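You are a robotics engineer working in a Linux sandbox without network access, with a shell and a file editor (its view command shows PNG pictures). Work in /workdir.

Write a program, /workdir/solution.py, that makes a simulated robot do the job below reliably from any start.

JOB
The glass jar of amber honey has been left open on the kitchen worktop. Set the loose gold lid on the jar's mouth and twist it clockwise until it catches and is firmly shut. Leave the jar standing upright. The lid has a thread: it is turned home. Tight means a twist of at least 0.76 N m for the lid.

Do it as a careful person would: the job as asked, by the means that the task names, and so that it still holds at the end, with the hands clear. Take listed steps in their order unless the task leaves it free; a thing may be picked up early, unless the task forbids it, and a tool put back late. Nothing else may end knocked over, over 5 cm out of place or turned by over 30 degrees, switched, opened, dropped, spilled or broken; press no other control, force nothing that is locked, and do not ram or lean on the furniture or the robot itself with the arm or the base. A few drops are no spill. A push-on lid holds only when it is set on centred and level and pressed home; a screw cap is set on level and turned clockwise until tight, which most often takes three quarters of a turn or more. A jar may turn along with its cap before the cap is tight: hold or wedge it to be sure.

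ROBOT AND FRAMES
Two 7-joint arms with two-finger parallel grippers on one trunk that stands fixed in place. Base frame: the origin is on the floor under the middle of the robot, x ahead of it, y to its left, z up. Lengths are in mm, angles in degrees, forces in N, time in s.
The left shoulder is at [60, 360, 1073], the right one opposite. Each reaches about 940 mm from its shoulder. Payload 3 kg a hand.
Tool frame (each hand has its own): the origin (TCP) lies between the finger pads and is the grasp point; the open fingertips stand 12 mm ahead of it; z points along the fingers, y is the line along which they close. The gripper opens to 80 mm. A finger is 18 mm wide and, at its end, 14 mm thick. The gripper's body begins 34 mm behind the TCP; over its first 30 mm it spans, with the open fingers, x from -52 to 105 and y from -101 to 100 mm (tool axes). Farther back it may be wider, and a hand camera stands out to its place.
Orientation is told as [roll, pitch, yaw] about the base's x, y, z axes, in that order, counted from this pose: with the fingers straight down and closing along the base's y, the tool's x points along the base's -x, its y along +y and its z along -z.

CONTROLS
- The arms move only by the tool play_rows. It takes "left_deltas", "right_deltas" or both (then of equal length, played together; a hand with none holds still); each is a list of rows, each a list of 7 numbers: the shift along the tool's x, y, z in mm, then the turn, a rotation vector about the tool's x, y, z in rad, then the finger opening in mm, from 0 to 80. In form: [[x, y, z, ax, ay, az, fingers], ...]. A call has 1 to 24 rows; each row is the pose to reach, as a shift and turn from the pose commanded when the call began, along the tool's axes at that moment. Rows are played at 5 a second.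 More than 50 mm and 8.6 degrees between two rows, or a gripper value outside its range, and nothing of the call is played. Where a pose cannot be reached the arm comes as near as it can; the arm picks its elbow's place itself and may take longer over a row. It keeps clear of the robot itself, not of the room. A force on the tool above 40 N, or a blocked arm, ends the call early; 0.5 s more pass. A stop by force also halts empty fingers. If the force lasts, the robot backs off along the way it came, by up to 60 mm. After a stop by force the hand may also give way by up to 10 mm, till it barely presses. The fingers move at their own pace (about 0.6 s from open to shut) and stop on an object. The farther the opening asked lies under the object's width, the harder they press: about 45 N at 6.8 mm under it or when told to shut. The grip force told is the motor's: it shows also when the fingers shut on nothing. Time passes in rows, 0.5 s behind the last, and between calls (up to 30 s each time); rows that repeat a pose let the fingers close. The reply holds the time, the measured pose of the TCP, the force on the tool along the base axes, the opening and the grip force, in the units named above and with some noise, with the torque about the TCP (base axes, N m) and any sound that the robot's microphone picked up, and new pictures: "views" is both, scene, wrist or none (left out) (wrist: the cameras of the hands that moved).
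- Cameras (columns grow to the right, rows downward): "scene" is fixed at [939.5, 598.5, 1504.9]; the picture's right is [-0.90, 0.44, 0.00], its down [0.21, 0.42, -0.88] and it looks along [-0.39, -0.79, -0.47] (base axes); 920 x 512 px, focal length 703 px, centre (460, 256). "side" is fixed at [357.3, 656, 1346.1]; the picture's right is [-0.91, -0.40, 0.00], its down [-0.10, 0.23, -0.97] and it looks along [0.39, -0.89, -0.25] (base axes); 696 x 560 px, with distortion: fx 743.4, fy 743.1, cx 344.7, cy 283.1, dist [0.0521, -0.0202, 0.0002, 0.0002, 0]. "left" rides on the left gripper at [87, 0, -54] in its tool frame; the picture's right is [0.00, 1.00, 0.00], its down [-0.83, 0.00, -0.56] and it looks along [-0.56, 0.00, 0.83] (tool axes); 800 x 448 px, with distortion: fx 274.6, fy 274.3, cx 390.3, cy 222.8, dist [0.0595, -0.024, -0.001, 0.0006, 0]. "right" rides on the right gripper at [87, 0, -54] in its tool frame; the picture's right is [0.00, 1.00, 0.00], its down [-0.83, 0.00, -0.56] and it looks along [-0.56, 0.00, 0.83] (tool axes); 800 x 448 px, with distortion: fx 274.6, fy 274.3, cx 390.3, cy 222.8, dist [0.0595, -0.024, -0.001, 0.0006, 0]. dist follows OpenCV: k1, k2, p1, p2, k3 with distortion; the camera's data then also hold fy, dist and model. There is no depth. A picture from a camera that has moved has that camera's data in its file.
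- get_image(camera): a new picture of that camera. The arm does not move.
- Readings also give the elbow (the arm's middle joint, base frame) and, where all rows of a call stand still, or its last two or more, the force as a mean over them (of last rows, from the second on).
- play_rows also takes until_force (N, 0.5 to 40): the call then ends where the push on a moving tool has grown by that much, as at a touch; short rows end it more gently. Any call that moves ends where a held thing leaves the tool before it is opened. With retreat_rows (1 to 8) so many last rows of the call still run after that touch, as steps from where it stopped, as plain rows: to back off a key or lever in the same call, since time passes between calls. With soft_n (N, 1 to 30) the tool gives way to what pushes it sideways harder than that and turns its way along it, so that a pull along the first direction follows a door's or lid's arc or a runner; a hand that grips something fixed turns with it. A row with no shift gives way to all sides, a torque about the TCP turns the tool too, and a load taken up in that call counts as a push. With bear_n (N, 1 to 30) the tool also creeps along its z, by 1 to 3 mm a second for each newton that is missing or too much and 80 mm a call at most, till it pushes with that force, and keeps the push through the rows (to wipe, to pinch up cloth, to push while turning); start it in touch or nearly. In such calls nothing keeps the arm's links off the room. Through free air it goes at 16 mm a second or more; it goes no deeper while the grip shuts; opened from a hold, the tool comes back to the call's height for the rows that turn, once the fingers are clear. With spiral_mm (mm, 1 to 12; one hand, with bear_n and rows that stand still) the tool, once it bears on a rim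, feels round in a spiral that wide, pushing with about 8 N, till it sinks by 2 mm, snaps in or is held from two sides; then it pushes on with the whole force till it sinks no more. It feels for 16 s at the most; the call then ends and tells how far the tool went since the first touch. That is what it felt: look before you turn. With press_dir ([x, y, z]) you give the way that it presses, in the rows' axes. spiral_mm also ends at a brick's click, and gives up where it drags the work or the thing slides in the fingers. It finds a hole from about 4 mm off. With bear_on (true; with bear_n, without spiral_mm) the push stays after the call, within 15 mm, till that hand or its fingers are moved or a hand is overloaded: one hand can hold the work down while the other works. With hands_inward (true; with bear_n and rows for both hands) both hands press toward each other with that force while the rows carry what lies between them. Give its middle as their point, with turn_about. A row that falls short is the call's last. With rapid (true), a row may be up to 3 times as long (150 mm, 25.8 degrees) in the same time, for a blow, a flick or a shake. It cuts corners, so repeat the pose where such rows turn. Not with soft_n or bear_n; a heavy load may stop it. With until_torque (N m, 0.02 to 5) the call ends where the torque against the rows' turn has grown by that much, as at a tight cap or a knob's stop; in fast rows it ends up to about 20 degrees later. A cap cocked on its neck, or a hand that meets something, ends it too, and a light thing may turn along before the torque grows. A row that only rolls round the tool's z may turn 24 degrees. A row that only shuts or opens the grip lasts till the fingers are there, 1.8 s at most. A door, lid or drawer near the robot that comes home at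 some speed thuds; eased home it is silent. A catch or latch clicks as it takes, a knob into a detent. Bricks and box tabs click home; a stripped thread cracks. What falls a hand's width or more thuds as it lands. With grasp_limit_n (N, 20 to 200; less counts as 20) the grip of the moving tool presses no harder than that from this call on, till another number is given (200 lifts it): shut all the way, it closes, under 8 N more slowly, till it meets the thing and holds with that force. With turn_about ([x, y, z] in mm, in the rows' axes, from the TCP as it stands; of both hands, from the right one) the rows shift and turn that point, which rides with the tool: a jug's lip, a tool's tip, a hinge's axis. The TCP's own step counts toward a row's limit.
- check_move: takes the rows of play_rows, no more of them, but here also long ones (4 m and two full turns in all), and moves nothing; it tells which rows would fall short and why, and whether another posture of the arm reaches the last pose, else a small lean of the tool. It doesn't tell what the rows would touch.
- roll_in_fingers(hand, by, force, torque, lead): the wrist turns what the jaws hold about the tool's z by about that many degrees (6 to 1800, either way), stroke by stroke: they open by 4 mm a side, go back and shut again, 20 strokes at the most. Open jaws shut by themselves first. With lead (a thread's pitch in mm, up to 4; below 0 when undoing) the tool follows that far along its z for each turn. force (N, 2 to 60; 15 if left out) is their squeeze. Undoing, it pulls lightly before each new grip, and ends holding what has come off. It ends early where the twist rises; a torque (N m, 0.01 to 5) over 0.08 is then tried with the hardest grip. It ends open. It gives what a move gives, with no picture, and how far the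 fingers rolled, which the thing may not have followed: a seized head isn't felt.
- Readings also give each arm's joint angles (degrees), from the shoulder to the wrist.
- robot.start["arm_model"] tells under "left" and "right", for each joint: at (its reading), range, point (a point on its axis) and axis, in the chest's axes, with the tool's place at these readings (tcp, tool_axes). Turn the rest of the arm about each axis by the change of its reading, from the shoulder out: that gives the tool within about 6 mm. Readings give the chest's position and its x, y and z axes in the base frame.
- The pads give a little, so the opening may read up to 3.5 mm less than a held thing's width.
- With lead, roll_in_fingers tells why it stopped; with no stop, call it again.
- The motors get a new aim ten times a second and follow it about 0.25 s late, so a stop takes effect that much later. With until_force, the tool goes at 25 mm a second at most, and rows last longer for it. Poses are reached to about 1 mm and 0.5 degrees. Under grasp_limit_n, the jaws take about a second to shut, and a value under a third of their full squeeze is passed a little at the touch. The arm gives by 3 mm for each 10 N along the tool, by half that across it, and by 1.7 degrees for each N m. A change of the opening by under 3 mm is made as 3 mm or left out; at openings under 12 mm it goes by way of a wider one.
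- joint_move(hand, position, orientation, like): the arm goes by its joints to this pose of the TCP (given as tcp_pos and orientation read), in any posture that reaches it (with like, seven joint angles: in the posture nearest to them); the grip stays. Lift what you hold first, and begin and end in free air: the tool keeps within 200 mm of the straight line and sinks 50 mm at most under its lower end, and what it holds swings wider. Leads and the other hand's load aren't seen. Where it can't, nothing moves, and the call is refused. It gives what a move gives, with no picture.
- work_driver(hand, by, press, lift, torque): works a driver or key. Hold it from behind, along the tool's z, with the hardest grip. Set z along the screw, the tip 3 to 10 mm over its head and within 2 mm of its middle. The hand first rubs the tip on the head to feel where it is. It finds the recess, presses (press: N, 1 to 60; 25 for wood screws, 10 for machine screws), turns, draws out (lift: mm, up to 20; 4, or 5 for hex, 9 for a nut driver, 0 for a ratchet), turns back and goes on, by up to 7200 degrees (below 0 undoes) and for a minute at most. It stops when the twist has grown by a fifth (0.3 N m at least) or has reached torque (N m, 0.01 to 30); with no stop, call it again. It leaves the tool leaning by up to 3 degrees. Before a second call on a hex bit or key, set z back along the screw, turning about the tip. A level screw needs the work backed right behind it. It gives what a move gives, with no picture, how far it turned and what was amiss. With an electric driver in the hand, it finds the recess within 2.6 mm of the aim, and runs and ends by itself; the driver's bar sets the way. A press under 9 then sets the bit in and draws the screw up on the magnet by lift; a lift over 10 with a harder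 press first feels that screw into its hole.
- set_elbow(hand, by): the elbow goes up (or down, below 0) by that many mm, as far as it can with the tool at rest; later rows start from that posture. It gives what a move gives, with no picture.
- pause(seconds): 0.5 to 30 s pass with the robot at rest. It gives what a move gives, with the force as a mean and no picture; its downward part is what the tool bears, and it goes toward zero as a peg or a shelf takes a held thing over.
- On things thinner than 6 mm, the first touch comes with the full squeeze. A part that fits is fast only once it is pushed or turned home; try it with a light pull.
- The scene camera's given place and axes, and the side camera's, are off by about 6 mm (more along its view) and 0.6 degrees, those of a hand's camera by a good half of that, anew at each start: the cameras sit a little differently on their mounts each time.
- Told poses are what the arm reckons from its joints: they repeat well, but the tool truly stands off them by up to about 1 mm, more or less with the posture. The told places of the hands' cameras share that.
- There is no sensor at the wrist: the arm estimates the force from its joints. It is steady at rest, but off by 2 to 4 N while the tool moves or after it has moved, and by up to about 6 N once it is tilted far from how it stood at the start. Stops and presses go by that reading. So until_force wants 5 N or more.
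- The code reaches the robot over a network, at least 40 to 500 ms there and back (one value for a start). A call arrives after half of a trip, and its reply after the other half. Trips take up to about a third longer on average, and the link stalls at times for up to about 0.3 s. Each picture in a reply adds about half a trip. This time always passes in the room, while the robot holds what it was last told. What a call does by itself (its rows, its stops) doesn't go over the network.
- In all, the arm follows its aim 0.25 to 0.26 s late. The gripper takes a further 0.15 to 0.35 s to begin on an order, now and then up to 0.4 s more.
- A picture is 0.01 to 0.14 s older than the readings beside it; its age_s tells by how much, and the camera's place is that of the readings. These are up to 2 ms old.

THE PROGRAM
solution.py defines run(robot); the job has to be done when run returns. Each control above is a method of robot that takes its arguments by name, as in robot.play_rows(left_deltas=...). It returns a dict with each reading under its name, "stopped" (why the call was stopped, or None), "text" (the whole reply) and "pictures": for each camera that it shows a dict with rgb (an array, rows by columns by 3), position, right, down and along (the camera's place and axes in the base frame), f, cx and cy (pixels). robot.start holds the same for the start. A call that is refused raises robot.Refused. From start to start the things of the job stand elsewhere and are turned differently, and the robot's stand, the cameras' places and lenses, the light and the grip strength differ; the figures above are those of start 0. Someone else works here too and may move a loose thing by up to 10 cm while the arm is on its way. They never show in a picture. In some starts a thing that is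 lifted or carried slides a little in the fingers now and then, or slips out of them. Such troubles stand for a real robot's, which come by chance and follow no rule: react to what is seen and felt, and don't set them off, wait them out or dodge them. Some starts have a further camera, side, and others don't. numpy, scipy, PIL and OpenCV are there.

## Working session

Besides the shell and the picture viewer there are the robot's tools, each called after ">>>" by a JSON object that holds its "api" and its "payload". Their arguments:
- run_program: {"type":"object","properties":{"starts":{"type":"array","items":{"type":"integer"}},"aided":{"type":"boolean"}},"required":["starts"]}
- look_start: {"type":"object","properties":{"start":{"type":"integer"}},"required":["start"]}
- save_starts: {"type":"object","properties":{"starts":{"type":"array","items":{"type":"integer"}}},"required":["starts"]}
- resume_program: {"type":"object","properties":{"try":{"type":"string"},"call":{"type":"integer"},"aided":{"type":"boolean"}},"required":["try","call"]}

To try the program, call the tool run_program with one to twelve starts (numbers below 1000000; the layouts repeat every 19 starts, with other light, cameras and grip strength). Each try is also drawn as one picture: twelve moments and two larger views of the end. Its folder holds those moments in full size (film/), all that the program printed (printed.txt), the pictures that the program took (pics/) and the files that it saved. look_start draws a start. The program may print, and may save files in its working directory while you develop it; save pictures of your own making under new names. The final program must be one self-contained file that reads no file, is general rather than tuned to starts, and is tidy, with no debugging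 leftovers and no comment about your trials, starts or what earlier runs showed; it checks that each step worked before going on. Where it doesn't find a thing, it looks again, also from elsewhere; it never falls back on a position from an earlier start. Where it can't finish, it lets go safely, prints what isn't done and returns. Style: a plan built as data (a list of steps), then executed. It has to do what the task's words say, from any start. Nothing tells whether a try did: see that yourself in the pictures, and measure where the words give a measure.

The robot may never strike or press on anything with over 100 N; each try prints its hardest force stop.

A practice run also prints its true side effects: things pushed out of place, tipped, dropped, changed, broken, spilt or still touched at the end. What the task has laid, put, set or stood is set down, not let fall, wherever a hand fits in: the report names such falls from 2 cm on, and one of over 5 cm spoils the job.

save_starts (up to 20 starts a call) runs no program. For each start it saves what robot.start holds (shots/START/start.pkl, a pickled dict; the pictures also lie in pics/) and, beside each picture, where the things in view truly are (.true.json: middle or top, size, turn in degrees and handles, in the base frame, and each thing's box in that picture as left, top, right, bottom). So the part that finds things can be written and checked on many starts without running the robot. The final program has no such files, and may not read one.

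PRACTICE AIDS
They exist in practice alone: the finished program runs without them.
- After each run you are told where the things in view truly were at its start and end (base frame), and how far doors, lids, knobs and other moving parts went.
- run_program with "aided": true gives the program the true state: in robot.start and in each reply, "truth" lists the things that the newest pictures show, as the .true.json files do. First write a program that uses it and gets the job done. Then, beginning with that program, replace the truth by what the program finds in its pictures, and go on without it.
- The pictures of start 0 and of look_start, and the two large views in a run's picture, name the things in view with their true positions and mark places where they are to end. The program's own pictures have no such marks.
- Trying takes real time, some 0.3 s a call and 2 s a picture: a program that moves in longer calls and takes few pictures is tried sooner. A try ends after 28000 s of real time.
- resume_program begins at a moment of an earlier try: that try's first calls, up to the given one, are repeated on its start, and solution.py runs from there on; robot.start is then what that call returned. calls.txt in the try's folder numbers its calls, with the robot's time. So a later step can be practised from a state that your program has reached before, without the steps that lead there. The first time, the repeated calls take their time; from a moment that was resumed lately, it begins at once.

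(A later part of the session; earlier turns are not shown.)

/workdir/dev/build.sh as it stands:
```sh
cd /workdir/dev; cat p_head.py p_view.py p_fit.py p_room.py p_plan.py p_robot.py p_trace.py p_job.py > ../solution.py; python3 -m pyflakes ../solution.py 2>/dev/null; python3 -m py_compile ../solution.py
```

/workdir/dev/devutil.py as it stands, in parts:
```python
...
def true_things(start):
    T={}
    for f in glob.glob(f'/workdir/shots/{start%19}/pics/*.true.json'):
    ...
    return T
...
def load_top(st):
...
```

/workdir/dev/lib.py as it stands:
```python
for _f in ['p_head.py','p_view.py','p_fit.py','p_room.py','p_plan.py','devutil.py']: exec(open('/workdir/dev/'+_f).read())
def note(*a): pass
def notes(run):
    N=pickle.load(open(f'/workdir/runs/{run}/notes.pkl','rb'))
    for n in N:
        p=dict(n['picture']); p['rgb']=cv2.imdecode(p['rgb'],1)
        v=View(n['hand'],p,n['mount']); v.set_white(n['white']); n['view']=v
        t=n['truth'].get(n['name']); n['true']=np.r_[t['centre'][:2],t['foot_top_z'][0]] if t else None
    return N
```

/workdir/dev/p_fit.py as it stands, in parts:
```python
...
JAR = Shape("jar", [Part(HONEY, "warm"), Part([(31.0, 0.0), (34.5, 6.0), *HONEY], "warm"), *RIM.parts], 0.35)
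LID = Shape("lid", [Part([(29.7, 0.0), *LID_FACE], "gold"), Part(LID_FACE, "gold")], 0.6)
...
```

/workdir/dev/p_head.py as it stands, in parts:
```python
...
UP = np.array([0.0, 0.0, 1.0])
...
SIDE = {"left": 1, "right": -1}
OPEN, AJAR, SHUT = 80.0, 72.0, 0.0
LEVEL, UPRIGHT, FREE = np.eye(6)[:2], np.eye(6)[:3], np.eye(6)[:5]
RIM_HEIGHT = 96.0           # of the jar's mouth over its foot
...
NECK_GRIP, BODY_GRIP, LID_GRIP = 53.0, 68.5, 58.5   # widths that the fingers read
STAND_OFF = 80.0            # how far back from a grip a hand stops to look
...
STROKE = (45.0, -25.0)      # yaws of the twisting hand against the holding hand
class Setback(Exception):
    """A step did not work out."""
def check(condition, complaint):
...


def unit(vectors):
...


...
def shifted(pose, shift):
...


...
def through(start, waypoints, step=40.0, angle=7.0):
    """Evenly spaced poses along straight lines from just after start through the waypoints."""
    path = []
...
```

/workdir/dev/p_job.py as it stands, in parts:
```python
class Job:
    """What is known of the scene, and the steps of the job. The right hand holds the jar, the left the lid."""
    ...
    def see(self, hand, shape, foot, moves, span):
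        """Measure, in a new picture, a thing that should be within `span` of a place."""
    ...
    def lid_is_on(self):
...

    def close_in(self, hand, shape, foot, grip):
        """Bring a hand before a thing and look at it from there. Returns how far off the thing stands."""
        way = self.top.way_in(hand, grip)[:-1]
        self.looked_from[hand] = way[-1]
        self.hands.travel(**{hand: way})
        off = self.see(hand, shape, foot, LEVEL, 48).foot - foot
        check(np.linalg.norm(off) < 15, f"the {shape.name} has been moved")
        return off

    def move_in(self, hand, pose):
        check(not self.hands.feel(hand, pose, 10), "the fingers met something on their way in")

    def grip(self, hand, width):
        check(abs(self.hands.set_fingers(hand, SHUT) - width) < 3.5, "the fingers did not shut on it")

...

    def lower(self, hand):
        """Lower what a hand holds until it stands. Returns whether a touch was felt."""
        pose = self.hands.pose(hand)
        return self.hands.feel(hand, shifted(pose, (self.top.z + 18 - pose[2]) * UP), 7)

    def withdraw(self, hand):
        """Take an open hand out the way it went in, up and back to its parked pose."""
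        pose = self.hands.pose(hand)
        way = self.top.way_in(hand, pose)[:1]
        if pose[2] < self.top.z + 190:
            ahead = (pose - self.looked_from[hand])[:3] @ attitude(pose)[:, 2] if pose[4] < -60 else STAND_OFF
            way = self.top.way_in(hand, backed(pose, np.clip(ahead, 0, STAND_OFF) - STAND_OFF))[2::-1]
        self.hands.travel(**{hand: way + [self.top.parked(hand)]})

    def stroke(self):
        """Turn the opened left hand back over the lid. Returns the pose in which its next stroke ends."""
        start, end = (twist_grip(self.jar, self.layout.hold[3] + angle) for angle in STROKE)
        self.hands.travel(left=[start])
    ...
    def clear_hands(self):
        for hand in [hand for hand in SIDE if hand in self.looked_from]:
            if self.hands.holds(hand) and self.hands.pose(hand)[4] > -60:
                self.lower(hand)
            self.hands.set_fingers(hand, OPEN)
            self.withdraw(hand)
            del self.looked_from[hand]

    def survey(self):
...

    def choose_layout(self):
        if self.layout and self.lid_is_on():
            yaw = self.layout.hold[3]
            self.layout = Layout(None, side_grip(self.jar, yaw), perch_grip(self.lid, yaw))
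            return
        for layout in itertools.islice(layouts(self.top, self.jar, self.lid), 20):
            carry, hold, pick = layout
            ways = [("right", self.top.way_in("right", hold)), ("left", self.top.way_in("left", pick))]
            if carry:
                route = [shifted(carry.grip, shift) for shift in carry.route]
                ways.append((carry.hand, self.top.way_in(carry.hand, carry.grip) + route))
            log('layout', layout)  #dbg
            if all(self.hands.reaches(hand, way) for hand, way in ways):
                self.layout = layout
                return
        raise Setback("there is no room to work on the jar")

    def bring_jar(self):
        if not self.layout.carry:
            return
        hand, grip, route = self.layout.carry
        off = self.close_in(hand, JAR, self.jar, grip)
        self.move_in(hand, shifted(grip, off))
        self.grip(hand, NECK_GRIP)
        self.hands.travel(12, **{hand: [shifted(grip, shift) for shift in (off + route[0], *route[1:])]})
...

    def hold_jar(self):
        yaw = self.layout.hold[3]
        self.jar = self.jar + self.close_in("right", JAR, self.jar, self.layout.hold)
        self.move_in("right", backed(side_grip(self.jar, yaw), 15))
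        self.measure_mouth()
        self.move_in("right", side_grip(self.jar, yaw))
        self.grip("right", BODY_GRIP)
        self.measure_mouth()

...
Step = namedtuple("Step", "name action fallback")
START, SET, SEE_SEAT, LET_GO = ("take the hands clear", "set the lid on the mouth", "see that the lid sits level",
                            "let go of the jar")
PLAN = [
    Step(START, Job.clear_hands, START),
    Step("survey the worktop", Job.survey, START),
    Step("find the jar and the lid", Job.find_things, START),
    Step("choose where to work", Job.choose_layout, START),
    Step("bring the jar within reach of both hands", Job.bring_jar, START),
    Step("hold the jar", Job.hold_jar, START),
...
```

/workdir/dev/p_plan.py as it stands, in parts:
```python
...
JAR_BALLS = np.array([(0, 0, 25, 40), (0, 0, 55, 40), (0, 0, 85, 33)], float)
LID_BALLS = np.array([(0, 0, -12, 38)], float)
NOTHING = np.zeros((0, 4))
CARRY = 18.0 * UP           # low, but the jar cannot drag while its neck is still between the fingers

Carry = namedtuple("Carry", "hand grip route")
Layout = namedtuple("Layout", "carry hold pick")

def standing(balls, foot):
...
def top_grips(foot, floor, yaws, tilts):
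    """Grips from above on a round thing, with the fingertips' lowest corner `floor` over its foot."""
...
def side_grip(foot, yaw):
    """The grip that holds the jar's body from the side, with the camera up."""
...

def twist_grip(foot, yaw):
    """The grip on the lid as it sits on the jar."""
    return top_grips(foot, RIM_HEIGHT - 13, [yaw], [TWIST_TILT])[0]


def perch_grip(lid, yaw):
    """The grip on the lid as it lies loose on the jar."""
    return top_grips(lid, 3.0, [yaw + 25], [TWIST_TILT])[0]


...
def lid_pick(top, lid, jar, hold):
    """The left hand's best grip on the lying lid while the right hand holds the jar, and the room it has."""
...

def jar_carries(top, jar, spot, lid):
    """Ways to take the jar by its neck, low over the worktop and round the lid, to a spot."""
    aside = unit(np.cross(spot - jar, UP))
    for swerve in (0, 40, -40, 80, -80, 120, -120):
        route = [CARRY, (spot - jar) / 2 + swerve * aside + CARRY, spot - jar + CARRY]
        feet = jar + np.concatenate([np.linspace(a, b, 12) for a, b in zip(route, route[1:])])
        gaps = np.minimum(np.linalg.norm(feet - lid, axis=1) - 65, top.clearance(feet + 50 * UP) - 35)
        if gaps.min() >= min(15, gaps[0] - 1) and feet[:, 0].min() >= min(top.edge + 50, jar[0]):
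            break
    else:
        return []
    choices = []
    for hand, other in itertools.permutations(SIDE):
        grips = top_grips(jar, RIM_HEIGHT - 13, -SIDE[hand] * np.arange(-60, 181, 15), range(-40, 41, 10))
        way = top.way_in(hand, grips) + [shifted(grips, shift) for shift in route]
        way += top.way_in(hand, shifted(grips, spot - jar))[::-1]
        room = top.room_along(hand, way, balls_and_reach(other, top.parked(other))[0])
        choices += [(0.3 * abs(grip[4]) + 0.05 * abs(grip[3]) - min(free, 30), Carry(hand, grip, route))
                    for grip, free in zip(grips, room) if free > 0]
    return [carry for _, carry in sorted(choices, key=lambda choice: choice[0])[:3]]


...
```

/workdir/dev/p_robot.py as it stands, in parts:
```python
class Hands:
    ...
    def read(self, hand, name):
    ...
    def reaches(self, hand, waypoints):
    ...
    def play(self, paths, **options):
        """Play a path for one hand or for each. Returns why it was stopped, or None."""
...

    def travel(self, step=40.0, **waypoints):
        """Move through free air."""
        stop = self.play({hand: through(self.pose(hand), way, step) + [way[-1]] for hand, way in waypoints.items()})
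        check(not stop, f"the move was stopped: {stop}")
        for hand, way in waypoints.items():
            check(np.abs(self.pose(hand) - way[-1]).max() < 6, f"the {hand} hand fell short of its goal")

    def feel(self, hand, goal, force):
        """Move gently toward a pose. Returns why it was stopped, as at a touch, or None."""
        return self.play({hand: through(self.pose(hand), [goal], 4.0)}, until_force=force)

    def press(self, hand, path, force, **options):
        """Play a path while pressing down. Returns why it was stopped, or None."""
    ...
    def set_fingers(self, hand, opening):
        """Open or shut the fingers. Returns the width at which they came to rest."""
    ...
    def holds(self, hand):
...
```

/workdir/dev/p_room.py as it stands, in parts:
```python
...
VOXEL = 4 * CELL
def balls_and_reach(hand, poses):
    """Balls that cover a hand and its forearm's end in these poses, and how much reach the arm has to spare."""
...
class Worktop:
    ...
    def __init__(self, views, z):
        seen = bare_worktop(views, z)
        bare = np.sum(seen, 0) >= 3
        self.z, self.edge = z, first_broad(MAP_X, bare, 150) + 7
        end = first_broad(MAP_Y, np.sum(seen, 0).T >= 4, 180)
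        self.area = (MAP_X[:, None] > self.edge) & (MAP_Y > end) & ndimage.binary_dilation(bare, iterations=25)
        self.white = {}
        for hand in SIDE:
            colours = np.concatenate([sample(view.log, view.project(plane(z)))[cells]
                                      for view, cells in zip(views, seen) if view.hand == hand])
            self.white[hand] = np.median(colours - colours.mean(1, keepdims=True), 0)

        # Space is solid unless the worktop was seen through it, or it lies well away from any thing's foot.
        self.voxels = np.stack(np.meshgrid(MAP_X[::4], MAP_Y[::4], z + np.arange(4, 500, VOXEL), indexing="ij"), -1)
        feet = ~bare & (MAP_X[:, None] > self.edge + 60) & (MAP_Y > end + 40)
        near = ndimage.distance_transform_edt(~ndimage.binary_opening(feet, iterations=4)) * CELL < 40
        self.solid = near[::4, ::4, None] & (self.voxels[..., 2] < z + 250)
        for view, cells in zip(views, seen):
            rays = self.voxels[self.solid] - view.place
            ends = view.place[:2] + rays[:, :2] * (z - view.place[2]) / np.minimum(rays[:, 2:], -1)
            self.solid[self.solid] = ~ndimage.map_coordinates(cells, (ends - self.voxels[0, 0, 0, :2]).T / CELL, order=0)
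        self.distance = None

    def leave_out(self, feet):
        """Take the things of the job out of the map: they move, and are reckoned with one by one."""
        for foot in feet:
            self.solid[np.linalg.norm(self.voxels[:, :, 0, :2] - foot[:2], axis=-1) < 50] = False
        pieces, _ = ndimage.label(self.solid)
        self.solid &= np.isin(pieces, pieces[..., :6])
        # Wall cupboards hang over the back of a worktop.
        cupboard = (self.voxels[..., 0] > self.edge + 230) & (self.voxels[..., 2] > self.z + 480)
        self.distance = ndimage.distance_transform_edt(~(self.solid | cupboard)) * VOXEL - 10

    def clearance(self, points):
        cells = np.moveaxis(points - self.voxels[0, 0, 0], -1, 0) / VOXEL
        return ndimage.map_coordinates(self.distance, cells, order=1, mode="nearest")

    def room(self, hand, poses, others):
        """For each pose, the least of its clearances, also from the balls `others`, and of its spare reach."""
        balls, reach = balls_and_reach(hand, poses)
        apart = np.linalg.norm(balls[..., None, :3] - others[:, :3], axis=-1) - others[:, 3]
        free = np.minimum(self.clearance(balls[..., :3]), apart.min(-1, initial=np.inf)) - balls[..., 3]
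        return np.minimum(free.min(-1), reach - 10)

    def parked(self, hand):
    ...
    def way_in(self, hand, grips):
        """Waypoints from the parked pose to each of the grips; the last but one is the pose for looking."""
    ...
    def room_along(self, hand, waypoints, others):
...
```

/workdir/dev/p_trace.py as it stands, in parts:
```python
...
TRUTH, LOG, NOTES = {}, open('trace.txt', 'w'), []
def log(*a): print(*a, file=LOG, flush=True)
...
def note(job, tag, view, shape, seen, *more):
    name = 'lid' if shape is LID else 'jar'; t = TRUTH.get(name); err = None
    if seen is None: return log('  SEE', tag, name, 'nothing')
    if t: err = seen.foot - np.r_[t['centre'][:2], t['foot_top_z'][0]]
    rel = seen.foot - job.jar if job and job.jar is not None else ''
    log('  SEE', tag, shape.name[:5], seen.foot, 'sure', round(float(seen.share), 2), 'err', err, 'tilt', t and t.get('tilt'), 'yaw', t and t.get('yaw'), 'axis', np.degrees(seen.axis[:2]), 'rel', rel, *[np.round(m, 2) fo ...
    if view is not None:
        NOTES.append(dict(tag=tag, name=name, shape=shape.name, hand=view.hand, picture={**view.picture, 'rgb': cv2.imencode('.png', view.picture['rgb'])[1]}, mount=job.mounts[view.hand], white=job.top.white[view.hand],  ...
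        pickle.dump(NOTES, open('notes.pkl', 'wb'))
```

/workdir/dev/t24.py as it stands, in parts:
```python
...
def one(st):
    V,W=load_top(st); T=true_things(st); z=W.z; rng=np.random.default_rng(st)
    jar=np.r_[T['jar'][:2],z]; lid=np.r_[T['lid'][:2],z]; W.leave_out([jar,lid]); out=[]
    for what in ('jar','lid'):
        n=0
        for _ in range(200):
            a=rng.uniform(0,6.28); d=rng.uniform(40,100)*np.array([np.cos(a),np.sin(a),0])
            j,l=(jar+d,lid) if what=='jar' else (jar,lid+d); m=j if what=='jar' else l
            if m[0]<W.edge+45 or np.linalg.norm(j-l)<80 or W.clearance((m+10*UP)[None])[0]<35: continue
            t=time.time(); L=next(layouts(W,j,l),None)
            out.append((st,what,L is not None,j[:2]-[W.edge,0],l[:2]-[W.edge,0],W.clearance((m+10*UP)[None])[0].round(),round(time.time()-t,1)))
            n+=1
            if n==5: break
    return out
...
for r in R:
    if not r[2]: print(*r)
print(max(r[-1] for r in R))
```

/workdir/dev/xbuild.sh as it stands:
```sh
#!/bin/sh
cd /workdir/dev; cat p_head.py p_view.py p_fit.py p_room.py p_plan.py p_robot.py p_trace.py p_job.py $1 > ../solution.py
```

```bash
cd /workdir/runs/010_start2; cat printed.txt | cut -c1-200; grep -E "SEE|==|Could" trace.txt | cut -c1-170 | head -60; ls . film
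```

```text
Could not bring the jar within reach of both hands: the move was stopped: stopped in row 9 (right hand): the held thing left the tool; the commanded pose is now the measured one
Could not hold the jar: it is no longer where it was seen
Could not set the lid on the mouth: the lid does not sink over the mouth
Could not hold the jar: it is no longer where it was seen
== survey the worktop
== take the hands clear
== find the jar and the lid
  SEE find jar [ 799.4 -131.9  909.3] sure 0.53 err [ 0.4 -0.9 -0.7] tilt 0 yaw -152.0 
  SEE find lid [732.1  71.8 909.3] sure 0.84 err [ 2.1  0.8 -0.7] tilt 0 yaw 90.0 
== choose where to work
== bring the jar within reach of both hands
  SEE close jar [ 799.  -130.7  909.3] sure 0.57 err [ 0.   0.3 -0.7] tilt 0 yaw -152.0 
Could not bring the jar within reach of both hands: the move was stopped: stopped in row 9 (right hand): the held thing left the tool; the commanded pose is now the measu
== take the hands clear
== find the jar and the lid
  SEE find jar [ 779.2 -126.6  909.3] sure 0.46 err [ 0.2 -1.6 -0.7] tilt 0 yaw -161.0 
  SEE find lid [731.4  73.6 909.3] sure 0.66 err [ 1.4  2.6 -0.7] tilt 0 yaw 90.0 
== choose where to work
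== bring the jar within reach of both hands
  SEE close jar [ 778.8 -125.2  909.3] sure 0.62 err [-0.2 -0.2 -0.7] tilt 0 yaw -161.0 
== hold the jar
  SEE close jar [ 710.4 -123.7  909.3] sure 0.22 err [-25.6 -22.7  -0.7] tilt 0 yaw -168.0 
Could not hold the jar: it is no longer where it was seen
== take the hands clear
== find the jar and the lid
  SEE find jar [ 735.  -102.5  909.3] sure 0.51 err [-1.  -1.5 -0.7] tilt 0 yaw -168.0 
  SEE find lid [731.4  73.6 909.3] sure 0.73 err [ 1.4  2.6 -0.7] tilt 0 yaw 90.0 
== choose where to work
== bring the jar within reach of both hands
  SEE close jar [ 736.4 -101.6  909.3] sure 0.65 err [ 0.4 -0.6 -0.7] tilt 0 yaw -168.0 
== hold the jar
  SEE close jar [ 676.1 -105.6  909.3] sure 0.48 err [ 1.1 -5.6 -0.7] tilt 0 yaw -168.0 
  SEE rim jar [ 676.6 -103.2  909.6] sure 0.76 err [ 0.6 -3.2 -0.4] tilt 0 yaw -168.0 
== pick up the lid
  SEE close lid [732.2  72.  909.3] sure 0.77 err [ 2.2  1.  -0.7] tilt 0 yaw 90.0 
== set the lid on the mouth
  SEE hover lid [ 676.3 -101.6 1016.6] sure 0.88 err [ 1.3 -0.6 -0.4] tilt 0 yaw 35.0 axis [-0.1  0.2] [ 0.3 -1.6 -8. ] -0.19
  SEE hover lid [ 677.2 -103.4 1008.9] sure 0.82 err [ 1.2 -0.4 -1.1] tilt 0 yaw 35.0 axis [0.1 0.6] [-0.7  0.2 -0.2] -0.55
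  SEE hover lid [ 676.  -103.4 1008.8] sure 0.82 err [ 1.  -0.4 -0.2] tilt 0 yaw 35.0 axis [0.7 1. ] [ 0.5  0.2 -0.2] -0.72
  SEE hover lid [ 677.2 -103.4 1008.9] sure 0.82 err [ 1.2 -0.4 -1.1] tilt 0 yaw 35.0 axis [0.1 0.5] [-0.6  0.2 -0.2] -0.43
  SEE hover lid [ 676.5 -102.8 1008.6] sure 0.82 err [ 1.5 -0.8 -0.4] tilt 0 yaw 35.0 axis [-0.1  0.2] [ 0.  -0.4  0. ] -0.2
  SEE seat lid [ 676.8 -102.9 1005. ] sure 0.82 err [ 1.8 -0.9 -1. ] tilt 0 yaw 35.0 axis [-0.1  0.4] [ 0.2  0.3 95.4] [ 0.1  0.1 95.5]
  SEE hover lid [ 676.1 -102.3 1010.2] sure 0.77 err [ 1.1 -0.3 -0.8] tilt 0 yaw 35.0 axis [0.1 0.8] [ 0.5 -0.9 -1.6] -0.69
  SEE hover lid [ 676.1 -103.4 1009.2] sure 0.78 err [ 1.1 -0.4 -0.8] tilt 0 yaw 35.0 axis [0.  0.8] [ 0.5  0.2 -0.6] -0.7
  SEE hover lid [ 677.1 -103.6 1008.2] sure 0.76 err [ 1.1 -0.6 -0.8] tilt 0 yaw 35.0 axis [0.  0.7] [-0.6  0.4  0.4] -0.68
  SEE hover lid [ 676.3 -102.4 1008. ] sure 0.8 err [ 1.3 -0.4 -1. ] tilt 0 yaw 35.0 axis [ 0.2 -0.1] [ 0.3 -0.8  0.6] 0.13
  SEE hover lid [ 677.2 -103.5 1009.2] sure 0.85 err [ 1.2 -0.5 -0.8] tilt 0 yaw 35.0 axis [0.1 0.9] [-0.6  0.3 -0.6] -0.77
  SEE hover lid [ 676.2 -103.5 1008.3] sure 0.79 err [ 1.2 -0.5 -0.7] tilt 0 yaw 35.0 axis [-0.1  0.8] [0.4 0.3 0.3] -0.8
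  SEE hover lid [ 676.2 -103.5 1008.2] sure 0.81 err [ 1.2 -0.5 -0.8] tilt 0 yaw 35.0 axis [0.1 0.6] [0.4 0.2 0.4] -0.57
  SEE seat lid [ 677.3 -102.5 1004.5] sure 0.8 err [ 1.3 -0.5  0.5] tilt 2 yaw 35.0 axis [ 0.7 -1.8] [ 0.8  0.7 94.8] [ 0.8  0.2 94.5]
  SEE hover lid [ 677.3 -102.4 1011.5] sure 0.83 err [ 1.3 -0.4  0.5] tilt 2 yaw 35.0 axis [ 0.9 -1.8] [-0.7 -0.8 -2.9] 1.96
  SEE hover lid [ 676.2 -102.6 1008.8] sure 0.83 err [ 1.2 -0.6  0.8] tilt 2 yaw 35.0 axis [ 0.9 -2.3] [ 0.4 -0.6 -0.1] 2.5
  SEE hover lid [ 677.2 -104.  1008.7] sure 0.81 err [ 1.2 -1.  -0.3] tilt 0 yaw 35.0 axis [-0.1  0.5] [-0.6  0.8 -0.1] -0.48
  SEE hover lid [ 676.3 -102.9 1008.6] sure 0.77 err [ 1.3 -0.9 -0.4] tilt 0 yaw 35.0 axis [-0.   0.3] [ 0.2 -0.3  0.1] -0.31
  SEE seat lid [ 676.7 -103.4 1004.9] sure 0.8 err [ 1.7 -1.4 -0.1] tilt 1 yaw 35.0 axis [ 0.2 -0. ] [ 0.1 -0.2 95.3] [ 0.3 -0.6 95.2]
  SEE hover lid [ 676.2 -102.1 1010.2] sure 0.79 err [ 1.2 -1.1  0.2] tilt 1 yaw 35.0 axis [0.2 0.2] [ 0.4 -1.1 -1.6] -0.14
  SEE hover lid [ 676.1 -103.2 1009.3] sure 0.83 err [ 2.1 -1.2 -0.7] tilt 1 yaw 35.0 axis [0.3 0. ] [ 0.5 -0.1 -0.6] 0.1
  SEE hover lid [ 677.  -103.2 1008.1] sure 0.78 err [ 2.  -1.2 -0.9] tilt 1 yaw 35.0 axis [ 0.1 -0.3] [-0.5  0.   0.5] 0.31
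  SEE hover lid [ 676.1 -103.1 1009.2] sure 0.83 err [ 2.1 -1.1  0.2] tilt 1 yaw 35.0 axis [ 0.3 -0.1] [ 0.5 -0.1 -0.6] 0.2
  SEE hover lid [ 677.  -103.2 1008.1] sure 0.78 err [ 2.  -1.2  0.1] tilt 1 yaw 35.0 axis [ 0.1 -0.3] [-0.4  0.   0.6] 0.32
  SEE hover lid [ 676.1 -103.  1009.1] sure 0.83 err [ 2.1 -1.   0.1] tilt 1 yaw 35.0 axis [ 0.4 -0.2] [ 0.5 -0.2 -0.4] 0.3
  SEE hover lid [ 677.  -103.3 1008.2] sure 0.83 err [ 2.  -1.3  0.2] tilt 1 yaw 35.0 axis [0.1 0.1] [-0.5  0.1  0.5] -0.07
  SEE seat lid [ 676.2 -103.8 1005. ] sure 0.74 err [ 1.2 -0.8 -0. ] tilt 1 yaw 34.0 axis [-0.1  0.1] [-0.3 -0.5 95.3] [-0.1 -0.7 95.8]
  SEE hover lid [ 676.3 -103.7 1010.1] sure 0.8 err [ 1.3 -0.7 -0.9] tilt 1 yaw 34.0 axis [ 0.3 -0.3] [ 0.3  0.5 -1.5] 0.41
.:
calls.txt
film
film.png
notes.pkl
pics
printed.txt
solution.py
trace.txt

film:
00_0s.png
01_13s.png
02_41s.png
03_52s.png
04_73s.png
05_88s.png
06_107s.png
07_126s.png
08_153s.png
09_171s.png
10_203s.png
11_223s.png
```

```bash
cd /workdir/dev; cp -r /workdir/dev /tmp/dev_v2 2>/dev/null; python3 - <<'E'
s=open('p_plan.py').read()
a=s.index('def jar_carries'); 
s=s[:a]+'''def carries(top, foot, floor, spot, other, balls):
    """Ways to take a thing to a spot, low over the worktop and round the thing `other` with its balls."""
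    aside = unit(np.cross(spot - foot, UP))
    for swerve in (0, 40, -40, 80, -80, 120, -120):
        route = [CARRY, (spot - foot) / 2 + swerve * aside + CARRY, spot - foot + CARRY]
        feet = foot + np.concatenate([np.linspace(a, b, 12) for a, b in zip(route, route[1:])])
        gaps = np.minimum(np.linalg.norm(feet - other, axis=1) - 65, top.clearance(feet + floor / 2 * UP) - 35)
        if gaps.min() >= min(15, gaps[0] - 1) and feet[:, 0].min() >= min(top.edge + 50, foot[0]):
            break
    else:
        return []
    choices = []
    for hand, idle in itertools.permutations(SIDE):
        grips = top_grips(foot, floor, -SIDE[hand] * np.arange(-60, 181, 15), range(-40, 41, 10))
        way = top.way_in(hand, grips) + [shifted(grips, shift) for shift in route]
        way += top.way_in(hand, shifted(grips, spot - foot))[::-1]
        room = top.room_along(hand, way, np.r_[standing(balls, other), balls_and_reach(idle, top.parked(idle))[0]])
        choices += [(0.3 * abs(grip[4]) + 0.05 * abs(grip[3]) - min(free, 30), Carry(hand, grip, route))
                    for grip, free in zip(grips, room) if free > 0]
    return [carry for _, carry in sorted(choices, key=lambda choice: choice[0])[:3]]


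def jar_layouts(top, jar, lid, lid_carry):
    """Places for the jar where both hands can work on it, best first, each with the grips that it takes."""
    spots = [np.array([top.edge + x, y, top.z]) for x in (70, 100, 130) for y in range(-100, 141, 30)]
    choices = []
    for spot, yaw in itertools.product([jar] * int(jar[1] > -110) + spots, (-105, -95, -85, -75)):
        hold = side_grip(spot, yaw)
        room = min(top.room_along("right", top.way_in("right", hold), standing(LID_BALLS, lid)),
                   top.room_along("left", [twist_grip(spot, yaw + angle) for angle in STROKE], NOTHING),
                   np.linalg.norm(spot - lid) - 90)
        if room > 0:
            pick, pick_room = lid_pick(top, lid, spot, hold)
            trouble = 0.2 * abs(yaw + 90) + (0 if spot is jar else 12 + 0.02 * np.linalg.norm(spot - jar))
            choices += [(trouble - min(room, pick_room, 20), spot, hold, pick)] * int(pick_room > 0)
    for _, spot, hold, pick in sorted(choices, key=lambda choice: choice[0])[:12]:
        for carry in [None] if spot is jar else carries(top, jar, NECK_FLOOR, spot, lid, LID_BALLS):
            yield Layout(lid_carry, carry, hold, pick)


def layouts(top, jar, lid):
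    """Ways to lay out the work: first with the lid where it lies, then with it brought to the left front."""
    yield from jar_layouts(top, jar, lid, None)
    for x, y in itertools.product((80, 130), (120, 60, 180)):
        spot = np.array([top.edge + x, y, top.z])
        for carry in carries(top, lid, LID_FLOOR, spot, jar, JAR_BALLS)[:2]:
            yield from jar_layouts(top, jar, spot, carry)
'''
s=s.replace('Layout = namedtuple("Layout", "carry hold pick")','Layout = namedtuple("Layout", "lid_carry jar_carry hold pick")')
s=s.replace('top_grips(foot, RIM_HEIGHT - 13,','top_grips(foot, NECK_FLOOR,').replace('top_grips(lid, 3.0,','top_grips(lid, LID_FLOOR,')
s=s.replace('''CARRY = 18.0 * UP ''','''NECK_FLOOR, LID_FLOOR = RIM_HEIGHT - 13, 3.0        # how near to a thing's foot the fingertips come
CARRY = 18.0 * UP ''')
open('p_plan.py','w').write(s)

s=open('p_room.py').read()
s=s.replace("self.distance = None\n","self.distance, self.margin = None, 0.0\n").replace("* VOXEL - 10\n","* VOXEL\n").replace('''order=1, mode="nearest")''','''order=1, mode="nearest") - self.margin''')
open('p_room.py','w').write(s)
E
sed -i 's/t=time.time(); L=next(layouts(W,j,l),None)/t=time.time(); L=None\n            for W.margin in (10,3):\n                L=next(layouts(W,j,l),None)\n                if L: break\n            W.margin,mg=10,W.margin/; s/round(time.time()-t,1)))/mg,L and L.lid_carry and (L.lid_carry.hand,L.lid_carry.grip[3:]),round(time.time()-t,1)))/; s/if not r\[2\]: print/if not r[2] or r[-2] or r[-3]<10: print/; s/W.leave_out(\[jar,lid\]);/W.leave_out([jar,lid]); W.margin=10;/' t24.py; time python3 t24.py
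```

```text
jar 0.968 95
lid 0.947 95
0 lid False [130. -74.] [244. -15.] 105.0 3 None 6.9
3 lid True [282. 113.] [180. 215.] 51.0 10 ('left', array([ 0., 40.])) 3.9
4 lid True [231.  76.] [ 86. -53.] 267.0 10 ('left', array([ 0., 10.])) 1.9
4 lid True [231.  76.] [182.  12.] 161.0 10 ('right', array([45., 30.])) 3.1
6 jar False [336.  84.] [157.  -2.] 40.0 3 None 116.3
6 jar True [300.  71.] [157.  -2.] 67.0 10 ('left', array([ 0., 10.])) 5.9
6 lid True [250.  55.] [124. -36.] 233.0 10 ('left', array([ 0., 10.])) 2.1
6 lid True [250.  55.] [161. -74.] 211.0 10 ('left', array([ 0., 20.])) 2.5
6 lid True [250.  55.] [106. -33.] 246.0 10 ('left', array([ 0., 10.])) 2.1
7 lid True [ 130. -181.] [121. -29.] 231.0 10 ('left', array([-30.,  10.])) 2.0
8 jar False [320. 108.] [45. 40.] 38.0 3 None 117.4
9 lid True [173. -79.] [107. -24.] 240.0 10 ('left', array([-30.,  30.])) 1.1
10 lid True [182. -52.] [271. 112.] 50.0 10 ('left', array([30., 40.])) 3.5
12 lid False [218. -86.] [306.  -4.] 54.0 3 None 7.0
12 lid False [218. -86.] [312.  78.] 54.0 3 None 6.2
16 jar False [361. -79.] [155. 143.] 76.0 3 None 123.6
17 lid False [ 176. -155.] [322.  90.] 45.0 3 None 6.6
17 lid True [ 176. -155.] [257.   3.] 90.0 10 ('left', array([-15.,  40.])) 3.0
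17 lid False [ 176. -155.] [287.  42.] 66.0 3 None 6.8
123.6
real	5m30.008s
user	10m50.460s
sys	0m1.384s
```

```bash
cd /workdir/dev; cat > t25.py <<'E'
exec(open('lib.py').read())
np.set_printoptions(precision=0)
C=[(0,'lid',[130,-74],[244,-15]),(6,'jar',[336,84],[157,-2]),(8,'jar',[320,108],[45,40]),(12,'lid',[218,-86],[306,-4]),(12,'lid',[218,-86],[312,78]),(16,'jar',[361,-79],[155,143]),(17,'lid',[176,-155],[322,90]),(17,'lid',[176,-155],[287,42])]
for st,what,j,l in C:
    V,W=load_top(st); T=true_things(st); z=W.z
    W.leave_out([np.r_[T['jar'][:2],z],np.r_[T['lid'][:2],z]]); W.margin=3
    j=np.r_[j[0]+W.edge,j[1],z]; l=np.r_[l[0]+W.edge,l[1],z]
    foot,floor,other=(l,3,standing(JAR_BALLS,j)) if what=='lid' else (j,83,NOTHING)
    for hand in SIDE:
      for tilts in (range(-40,41,10),(-60,-50,50,60)):
        g=top_grips(foot,floor,-SIDE[hand]*np.arange(-60,181,15),tilts)
        r=W.room_along(hand,W.way_in(hand,g),other); k=r.argmax()
        r2=W.room_along(hand,W.way_in(hand,g),NOTHING)
        b,reach=balls_and_reach(hand,g[k]); print(st,what,W.edge,hand,g[k,3:],'room',r[k].round(),'w/o jar',r2.max().round(),'reach',reach.round(),'clear',(W.clearance(b[:,:3])-b[:,3]).min().round())
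E
python3 t25.py
```

```text
0 lid 625.0 left [-60.  40.] room -7.0 w/o jar 14.0 reach 7.0 clear 23.0
0 lid 625.0 left [-60.  50.] room -15.0 w/o jar 29.0 reach 19.0 clear 26.0
0 lid 625.0 right [180. -30.] room -1.0 w/o jar 26.0 reach 10.0 clear 54.0
0 lid 625.0 right [-30.  50.] room -32.0 w/o jar 40.0 reach 4.0 clear 66.0
6 jar 573.0 left [15. 40.] room -16.0 w/o jar -16.0 reach 6.0 clear -16.0
6 jar 573.0 left [-165.  -60.] room -10.0 w/o jar -10.0 reach 33.0 clear -10.0
6 jar 573.0 right [30. 40.] room -52.0 w/o jar -52.0 reach -42.0 clear -15.0
6 jar 573.0 right [30. 60.] room -29.0 w/o jar -29.0 reach -19.0 clear -15.0
8 jar 525.0 left [45. 40.] room -9.0 w/o jar -9.0 reach 26.0 clear -9.0
8 jar 525.0 left [30. 60.] room -1.0 w/o jar -1.0 reach 78.0 clear -1.0
8 jar 525.0 right [45. 40.] room -10.0 w/o jar -10.0 reach -0.0 clear -9.0
8 jar 525.0 right [30. 60.] room -1.0 w/o jar -1.0 reach 25.0 clear -1.0
12 lid 625.0 left [-30.  40.] room -38.0 w/o jar -38.0 reach -28.0 clear 17.0
12 lid 625.0 left [-45.  60.] room -25.0 w/o jar -23.0 reach -15.0 clear 10.0
12 lid 625.0 right [15. 40.] room -35.0 w/o jar -35.0 reach -25.0 clear 48.0
12 lid 625.0 right [165. -60.] room -41.0 w/o jar -20.0 reach -24.0 clear 28.0
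12 lid 625.0 left [ 0. 40.] room -19.0 w/o jar -19.0 reach -9.0 clear -9.0
12 lid 625.0 left [ 0. 60.] room -5.0 w/o jar -5.0 reach 9.0 clear -5.0
12 lid 625.0 right [30. 40.] room -74.0 w/o jar -74.0 reach -64.0 clear 9.0
12 lid 625.0 right [15. 60.] room -59.0 w/o jar -59.0 reach -49.0 clear 17.0
16 jar 575.0 left [-30.  40.] room -73.0 w/o jar -73.0 reach -63.0 clear -8.0
16 jar 575.0 left [-30.  60.] room -51.0 w/o jar -51.0 reach -41.0 clear -8.0
16 jar 575.0 right [15. 40.] room -14.0 w/o jar -14.0 reach -4.0 clear -8.0
16 jar 575.0 right [ 0. 60.] room 7.0 w/o jar 7.0 reach 17.0 clear 19.0
17 lid 625.0 left [ 0. 40.] room -26.0 w/o jar -26.0 reach -15.0 clear -19.0
17 lid 625.0 left [15. 60.] room -15.0 w/o jar -15.0 reach -5.0 clear 2.0
17 lid 625.0 right [30. 40.] room -88.0 w/o jar -88.0 reach -78.0 clear -0.0
17 lid 625.0 right [30. 60.] room -73.0 w/o jar -73.0 reach -63.0 clear 7.0
17 lid 625.0 left [-15.  40.] room -4.0 w/o jar -4.0 reach 6.0 clear 17.0
17 lid 625.0 left [-15.  60.] room 11.0 w/o jar 11.0 reach 21.0 clear 20.0
17 lid 625.0 right [30. 40.] room -36.0 w/o jar -36.0 reach -26.0 clear 31.0
17 lid 625.0 right [15. 60.] room -21.0 w/o jar -21.0 reach -11.0 clear 43.0
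```

```bash
cd /workdir/dev; python3 - <<'E'
s=open('p_room.py').read()
s=s.replace('''        return np.minimum(free.min(-1), reach - 10)
''','''        aloft = (balls[..., 2] - balls[..., 3]).min(-1) > self.z
        return np.where(aloft, np.minimum(free.min(-1), reach - self.margin), -np.inf)
''')
open('p_room.py','w').write(s)
s=open('p_plan.py').read()
s=s.replace("np.arange(-60, 181, 15), range(-40, 41, 10))","np.arange(-60, 181, 15), range(-40, 61, 10))")
s=s.replace("(0.3 * abs(grip[4]) + 0.05 * abs(grip[3]) - min(free, 30),","(0.008 * grip[4] ** 2 + 0.05 * abs(grip[3]) - min(free, 30),")
open('p_plan.py','w').write(s)

s=open('p_robot.py').read()
a=s.index('    def travel('); b=s.index('    def feel(')
s=s[:a]+'''    def travel(self, step=40.0, **waypoints):
        """Move through free air."""
        for ways in (waypoints, {hand: way[-1:] for hand, way in waypoints.items()}):
            stop = self.play({hand: through(self.pose(hand), way, step) + [way[-1]] for hand, way in ways.items()})
            check(not stop, f"the move was stopped: {stop}")
            miss = max(np.abs(self.pose(hand) - way[-1]).max() for hand, way in ways.items())
            if not 6 < miss < 30:
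                break
        check(miss <= 6, "a hand fell short of its goal")

'''+s[b:]
open('p_robot.py','w').write(s)

s=open('p_job.py').read()
a=s.index('    def close_in('); b=s.index('    def move_in(')
s=s[:a]+'''    def close_in(self, hand, shape, foot, grip):
        """Bring a hand before a thing and look at it from there. Returns how far off the thing stands.

        A hand that comes down beside the thing looks from above first.
        """
        gate, above, look, _ = self.top.way_in(hand, grip)
        self.looked_from[hand] = look
        for way in ([gate, above], [look]) if from_side(grip) else ([gate, above, look],):
            self.hands.travel(**{hand: way})
            off = self.see(hand, shape, foot, LEVEL, 48).foot - foot
            check(np.linalg.norm(off) < 15, f"the {shape.name} has been moved")
        return off

'''+s[b:]
a=s.index('    def lower('); b=s.index('    def withdraw(')
s=s[:a]+'''    def lower(self, hand):
        """Lower what a hand holds until it stands."""
        pose = self.hands.pose(hand)
        self.hands.feel(hand, shifted(pose, (self.top.z + 19 - pose[2]) * UP), 7)

    def bring(self, carry, shape, foot, width):
        """Carry a thing low over the worktop and set it down. Returns where it then stands."""
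        hand, grip, route = carry
        off = self.close_in(hand, shape, foot, grip)
        self.move_in(hand, shifted(grip, off))
        self.grip(hand, width)
        self.hands.travel(12, **{hand: [shifted(grip, shift) for shift in (off + route[0], *route[1:])]})
        self.hands.feel(hand, shifted(grip, route[-1] - CARRY), 7)
        self.clear_hands()
        return foot + route[-1] - CARRY

'''+s[b:]
s=s.replace('''            if self.hands.holds(hand) and self.hands.pose(hand)[4] > -60:
                self.lower(hand)
            self.hands.set_fingers(hand, OPEN)
            self.withdraw(hand)
            del self.looked_from[hand]
''','''            if self.hands.holds(hand) and not from_side(self.hands.pose(hand)):
                self.lower(hand)
            self.release(hand)
''')
s=s.replace('''        self.clear_hands()
        return foot + route[-1] - CARRY''','''        self.release(hand)
        return foot + route[-1] - CARRY''')
s=s.replace('''    def withdraw(self, hand):
        """Take an open hand out the way it went in, up and back to its parked pose."""
''','''    def release(self, hand):
        """Open a hand and take it out the way it went in, up and back to its parked pose."""
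        self.hands.set_fingers(hand, OPEN)
''').replace("if pose[4] < -60 else STAND_OFF","if from_side(pose) else STAND_OFF").replace('''        self.hands.travel(**{hand: way + [self.top.parked(hand)]})
''','''        self.hands.travel(**{hand: way + [self.top.parked(hand)]})
        del self.looked_from[hand]
''')
a=s.index('    def choose_layout('); b=s.index('    def hold_jar(')
s=s[:a]+'''    def choose_layout(self):
        if self.layout and self.lid_is_on():
            yaw = self.layout.hold[3]
            self.layout = Layout(None, None, side_grip(self.jar, yaw), perch_grip(self.lid, yaw))
            return
        for self.top.margin in MARGINS:
            for layout in itertools.islice(layouts(self.top, self.jar, self.lid), 30):
                log('layout', layout)  #dbg
                moves = [Carry("right", layout.hold, []), Carry("left", layout.pick, []), *filter(None, layout[:2])]
                if all(self.hands.reaches(hand, self.top.way_in(hand, grip) + [shifted(grip, s) for s in route])
                       for hand, grip, route in moves):
                    self.layout = layout
                    return
        raise Setback("there is no room to work on the jar")

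    def bring_lid(self):
        if self.layout.lid_carry:
            self.lid = self.bring(self.layout.lid_carry, LID, self.lid, LID_GRIP)

    def bring_jar(self):
        if self.layout.jar_carry:
            self.jar = self.bring(self.layout.jar_carry, JAR, self.jar, NECK_GRIP)

'''+s[b:]
s=s.replace('''    Step("bring the jar within''','''    Step("bring the lid within reach of the left hand", Job.bring_lid, START),
    Step("bring the jar within''')
open('p_job.py','w').write(s)

s=open('p_plan.py').read()
s=s.replace('''def twist_grip(''','''def from_side(pose):
    return pose[4] < -60


def twist_grip(''')
s=s.replace('''NECK_FLOOR, LID_FLOOR =''','''MARGINS = (10.0, 3.0)       # kept from other things: a wide one where that can be had
NECK_FLOOR, LID_FLOOR =''')
open('p_plan.py','w').write(s)
s=open('p_trace.py').read()
s=s.replace("'yaw', t and t.get('yaw'),","'yaw', t and t.get('yaw'), 'jaryaw', TRUTH.get('jar', {}).get('yaw'),")
open('p_trace.py','w').write(s)
E
sh build.sh; sed -i 's/W.leave_out(\[jar,lid\])/W.leave_out([jar,lid]); W.margin=10/; s/L\.carry/L.jar_carry/g' t9.py; python3 t9.py
```

```text
0 625.0 jar [755. -74.] lid [822.  40.] hold [ 695. -105.  962.  -85.  -82.] pick [-15.  22.] carry ('right', array([ 0., 10.]), array([-30., -13.,  18.])) [ 20. 122.  48.] 1.6
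1 575.0 jar [726. -59.] lid [730. 106.] hold [726. -64. 960. -85. -82.] pick [-15.  22.] carry None [24. 45.  0.] 1.2
2 575.0 jar [ 799. -131.] lid [730.  71.] hold [ 675. -105.  960.  -95.  -82.] pick [-15.  22.] carry ('right', array([ 0., 10.]), array([-62.,  16.,  18.])) [ 24. 118.  29.] 1.4
3 521.0 jar [803. 113.] lid [680. 140.] hold [651. -45. 961. -95. -82.] pick [ 0. 22.] carry ('left', array([45., 30.]), array([-76., -76.,  18.])) [ 24. 100.   9.] 1.9
4 575.0 jar [806.  76.] lid [688.  40.] hold [705. -75. 961. -85. -82.] pick [-60.  22.] carry ('right', array([15., 40.]), array([-18., -96.,  18.])) [24. 29. 35.] 0.9
5 477.0 jar [600. -65.] lid [499.  40.] hold [ 599.  -70.  961. -105.  -82.] pick [-75.  22.] carry None [24. 21.  0.] 0.8
6 573.0 jar [823.  55.] lid [730.  -2.] hold [ 673. -105.  961.  -95.  -82.] pick [-75.  22.] carry ('right', array([15., 40.]), array([ -18., -133.,   18.])) [24. 73. 35.] 1.2
7 575.0 jar [ 705. -181.] lid [768.  40.] hold [ 675. -105.  960.  -95.  -82.] pick [-30.  22.] carry ('right', array([0., 0.]), array([-15.,  40.,  18.])) [ 24. 116.  60.] 1.8
8 525.0 jar [791.  65.] lid [570.  40.] hold [625. -75. 959. -95. -82.] pick [-75.  22.] carry ('right', array([30., 30.]), array([-83., -68.,  18.])) [24. 34. 35.] 0.9
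9 625.0 jar [798. -79.] lid [662.  40.] hold [695. -75. 962. -95. -82.] pick [-75.  22.] carry ('right', array([ 0., 20.]), array([-52.,   4.,  18.])) [24. 45. 58.] 0.7
10 575.0 jar [757. -52.] lid [786.  40.] hold [ 675. -105.  960.  -95.  -82.] pick [-15.  22.] carry ('right', array([ 0., 10.]), array([-41., -24.,  18.])) [ 23. 122.  38.] 2.0
11 575.0 jar [ 835. -115.] lid [730. 125.] hold [705. -75. 960. -85. -82.] pick [-15.  22.] carry ('right', array([ 0., 20.]), array([-65.,  22.,  18.])) [20. 58. 37.] 1.6
12 625.0 jar [843. -86.] lid [849.  40.] hold [ 695. -105.  961.  -85.  -82.] pick [ 0. 30.] carry ('right', array([ 0., 30.]), array([-74.,  -7.,  18.])) [ 21. 130.  48.] 1.6
13 523.0 jar [ 748. -163.] lid [680.  90.] hold [ 653. -105.  962.  -95.  -82.] pick [-15.  22.] carry ('right', array([ 0., 20.]), array([-48.,  32.,  18.])) [24. 84. 67.] 1.5
14 475.0 jar [755.  -7.] lid [571.  40.] hold [605. -75. 960. -95. -82.] pick [-75.  22.] carry ('left', array([ 0., 20.]), array([-75., -32.,  18.])) [24. 43. 31.] 0.8
15 575.0 jar [ 881. -119.] lid [730.  86.] hold [705. -75. 960. -85. -82.] pick [-15.  22.] carry ('right', array([ 0., 40.]), array([-88.,  24.,  18.])) [23. 64. 42.] 1.5
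16 575.0 jar [ 851. -103.] lid [730. 143.] hold [705. -75. 960. -85. -82.] pick [ 0. 22.] carry ('right', array([ 0., 30.]), array([-73.,  16.,  18.])) [24. 60. 47.] 2.0
17 625.0 jar [ 801. -155.] lid [861.  40.] hold [ 695. -105.  962.  -85.  -82.] pick [-15.  30.] carry ('right', array([ 0., 10.]), array([-53.,  28.,  18.])) [ 10. 130.  33.] 1.8
18 475.0 jar [ 626. -100.] lid [531.  40.] hold [ 575. -105.  961.  -95.  -82.] pick [-75.  22.] carry ('right', array([0., 0.]), array([-26.,   0.,  18.])) [24. 22. 41.] 0.8
```

```bash
cd /workdir/dev; python3 - <<'E'
s=open('p_job.py').read()
s=s.replace('''        for self.top.margin in MARGINS:
''','''        for margin in MARGINS:
            self.top.margin = margin
''')
open('p_job.py','w').write(s)
E
cat > x_fault.py <<'E'

_run = run
def swap(name, f):
    i = [s.name for s in PLAN].index(name); old = PLAN[i].action
    PLAN[i] = PLAN[i]._replace(action=lambda job: f(job, old)); return i
def run(robot):
    key = [round(t['centre'][0]) for t in robot.start['truth'] if t['name'] == 'honey jar'][0]
    n = Counter()
    def once(k): n[k] += 1; return n[k] == 1
    if key in (705, 823):   # lid put in the right hand's corridor first
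        def f(job, old):
            if once('a'):
                job.top.margin = 10
                spot = np.array([job.top.edge + 121, -29, job.top.z]) if key == 705 else np.array([job.top.edge + 161, -74, job.top.z])
                job.bring(carries(job.top, job.lid, LID_FLOOR, spot, job.jar, JAR_BALLS)[0], LID, job.lid, LID_GRIP)
                raise Setback('injected lid move')
            old(job)
        swap('choose where to work', f)
    if key in (600, 626):
        def f(job, old):
            old(job)
            if once('b'): job.jar = job.jar + ([2.2, 2.2, 0] if key == 600 else [-1, -5, 0])
        swap('hold the jar', f)
    if key == 726:
        def f(job, old):
            if once('c'):
                end = job.stroke(); job.grip('left', LID_GRIP); job.hands.press("left", through(job.hands.pose("left"), [end], angle=4.0), 6, until_torque=0.4)
                raise Setback('injected')
            old(job)
        i = swap('turn the lid until it catches', f); PLAN[i] = PLAN[i]._replace(fallback=START)
    if key == 798:
        def f(job, old):
            if once('d'):
                pick = job.layout.pick; off = job.close_in("left", LID, job.lid, pick); job.move_in("left", shifted(pick, off)); job.grip("left", LID_GRIP)
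                job.hands.travel(left=[shifted(pick, 108 * UP)]); job.hands.set_fingers('left', OPEN); raise Setback('injected drop')
            old(job)
        swap('bring the lid over the jar', f)
    if key == 757:
        def f(job, old):
            old(job)
            n['e'] += 1
            if n['e'] == 1: job.jar = job.jar + [-30, -40, 0]
            if n['e'] == 2: job.lid = job.lid + [-20, 25, 0]
        swap('find the jar and the lid', f)
    _run(robot)
E
./xbuild.sh x_fault.py
```

```text
(no output)
```

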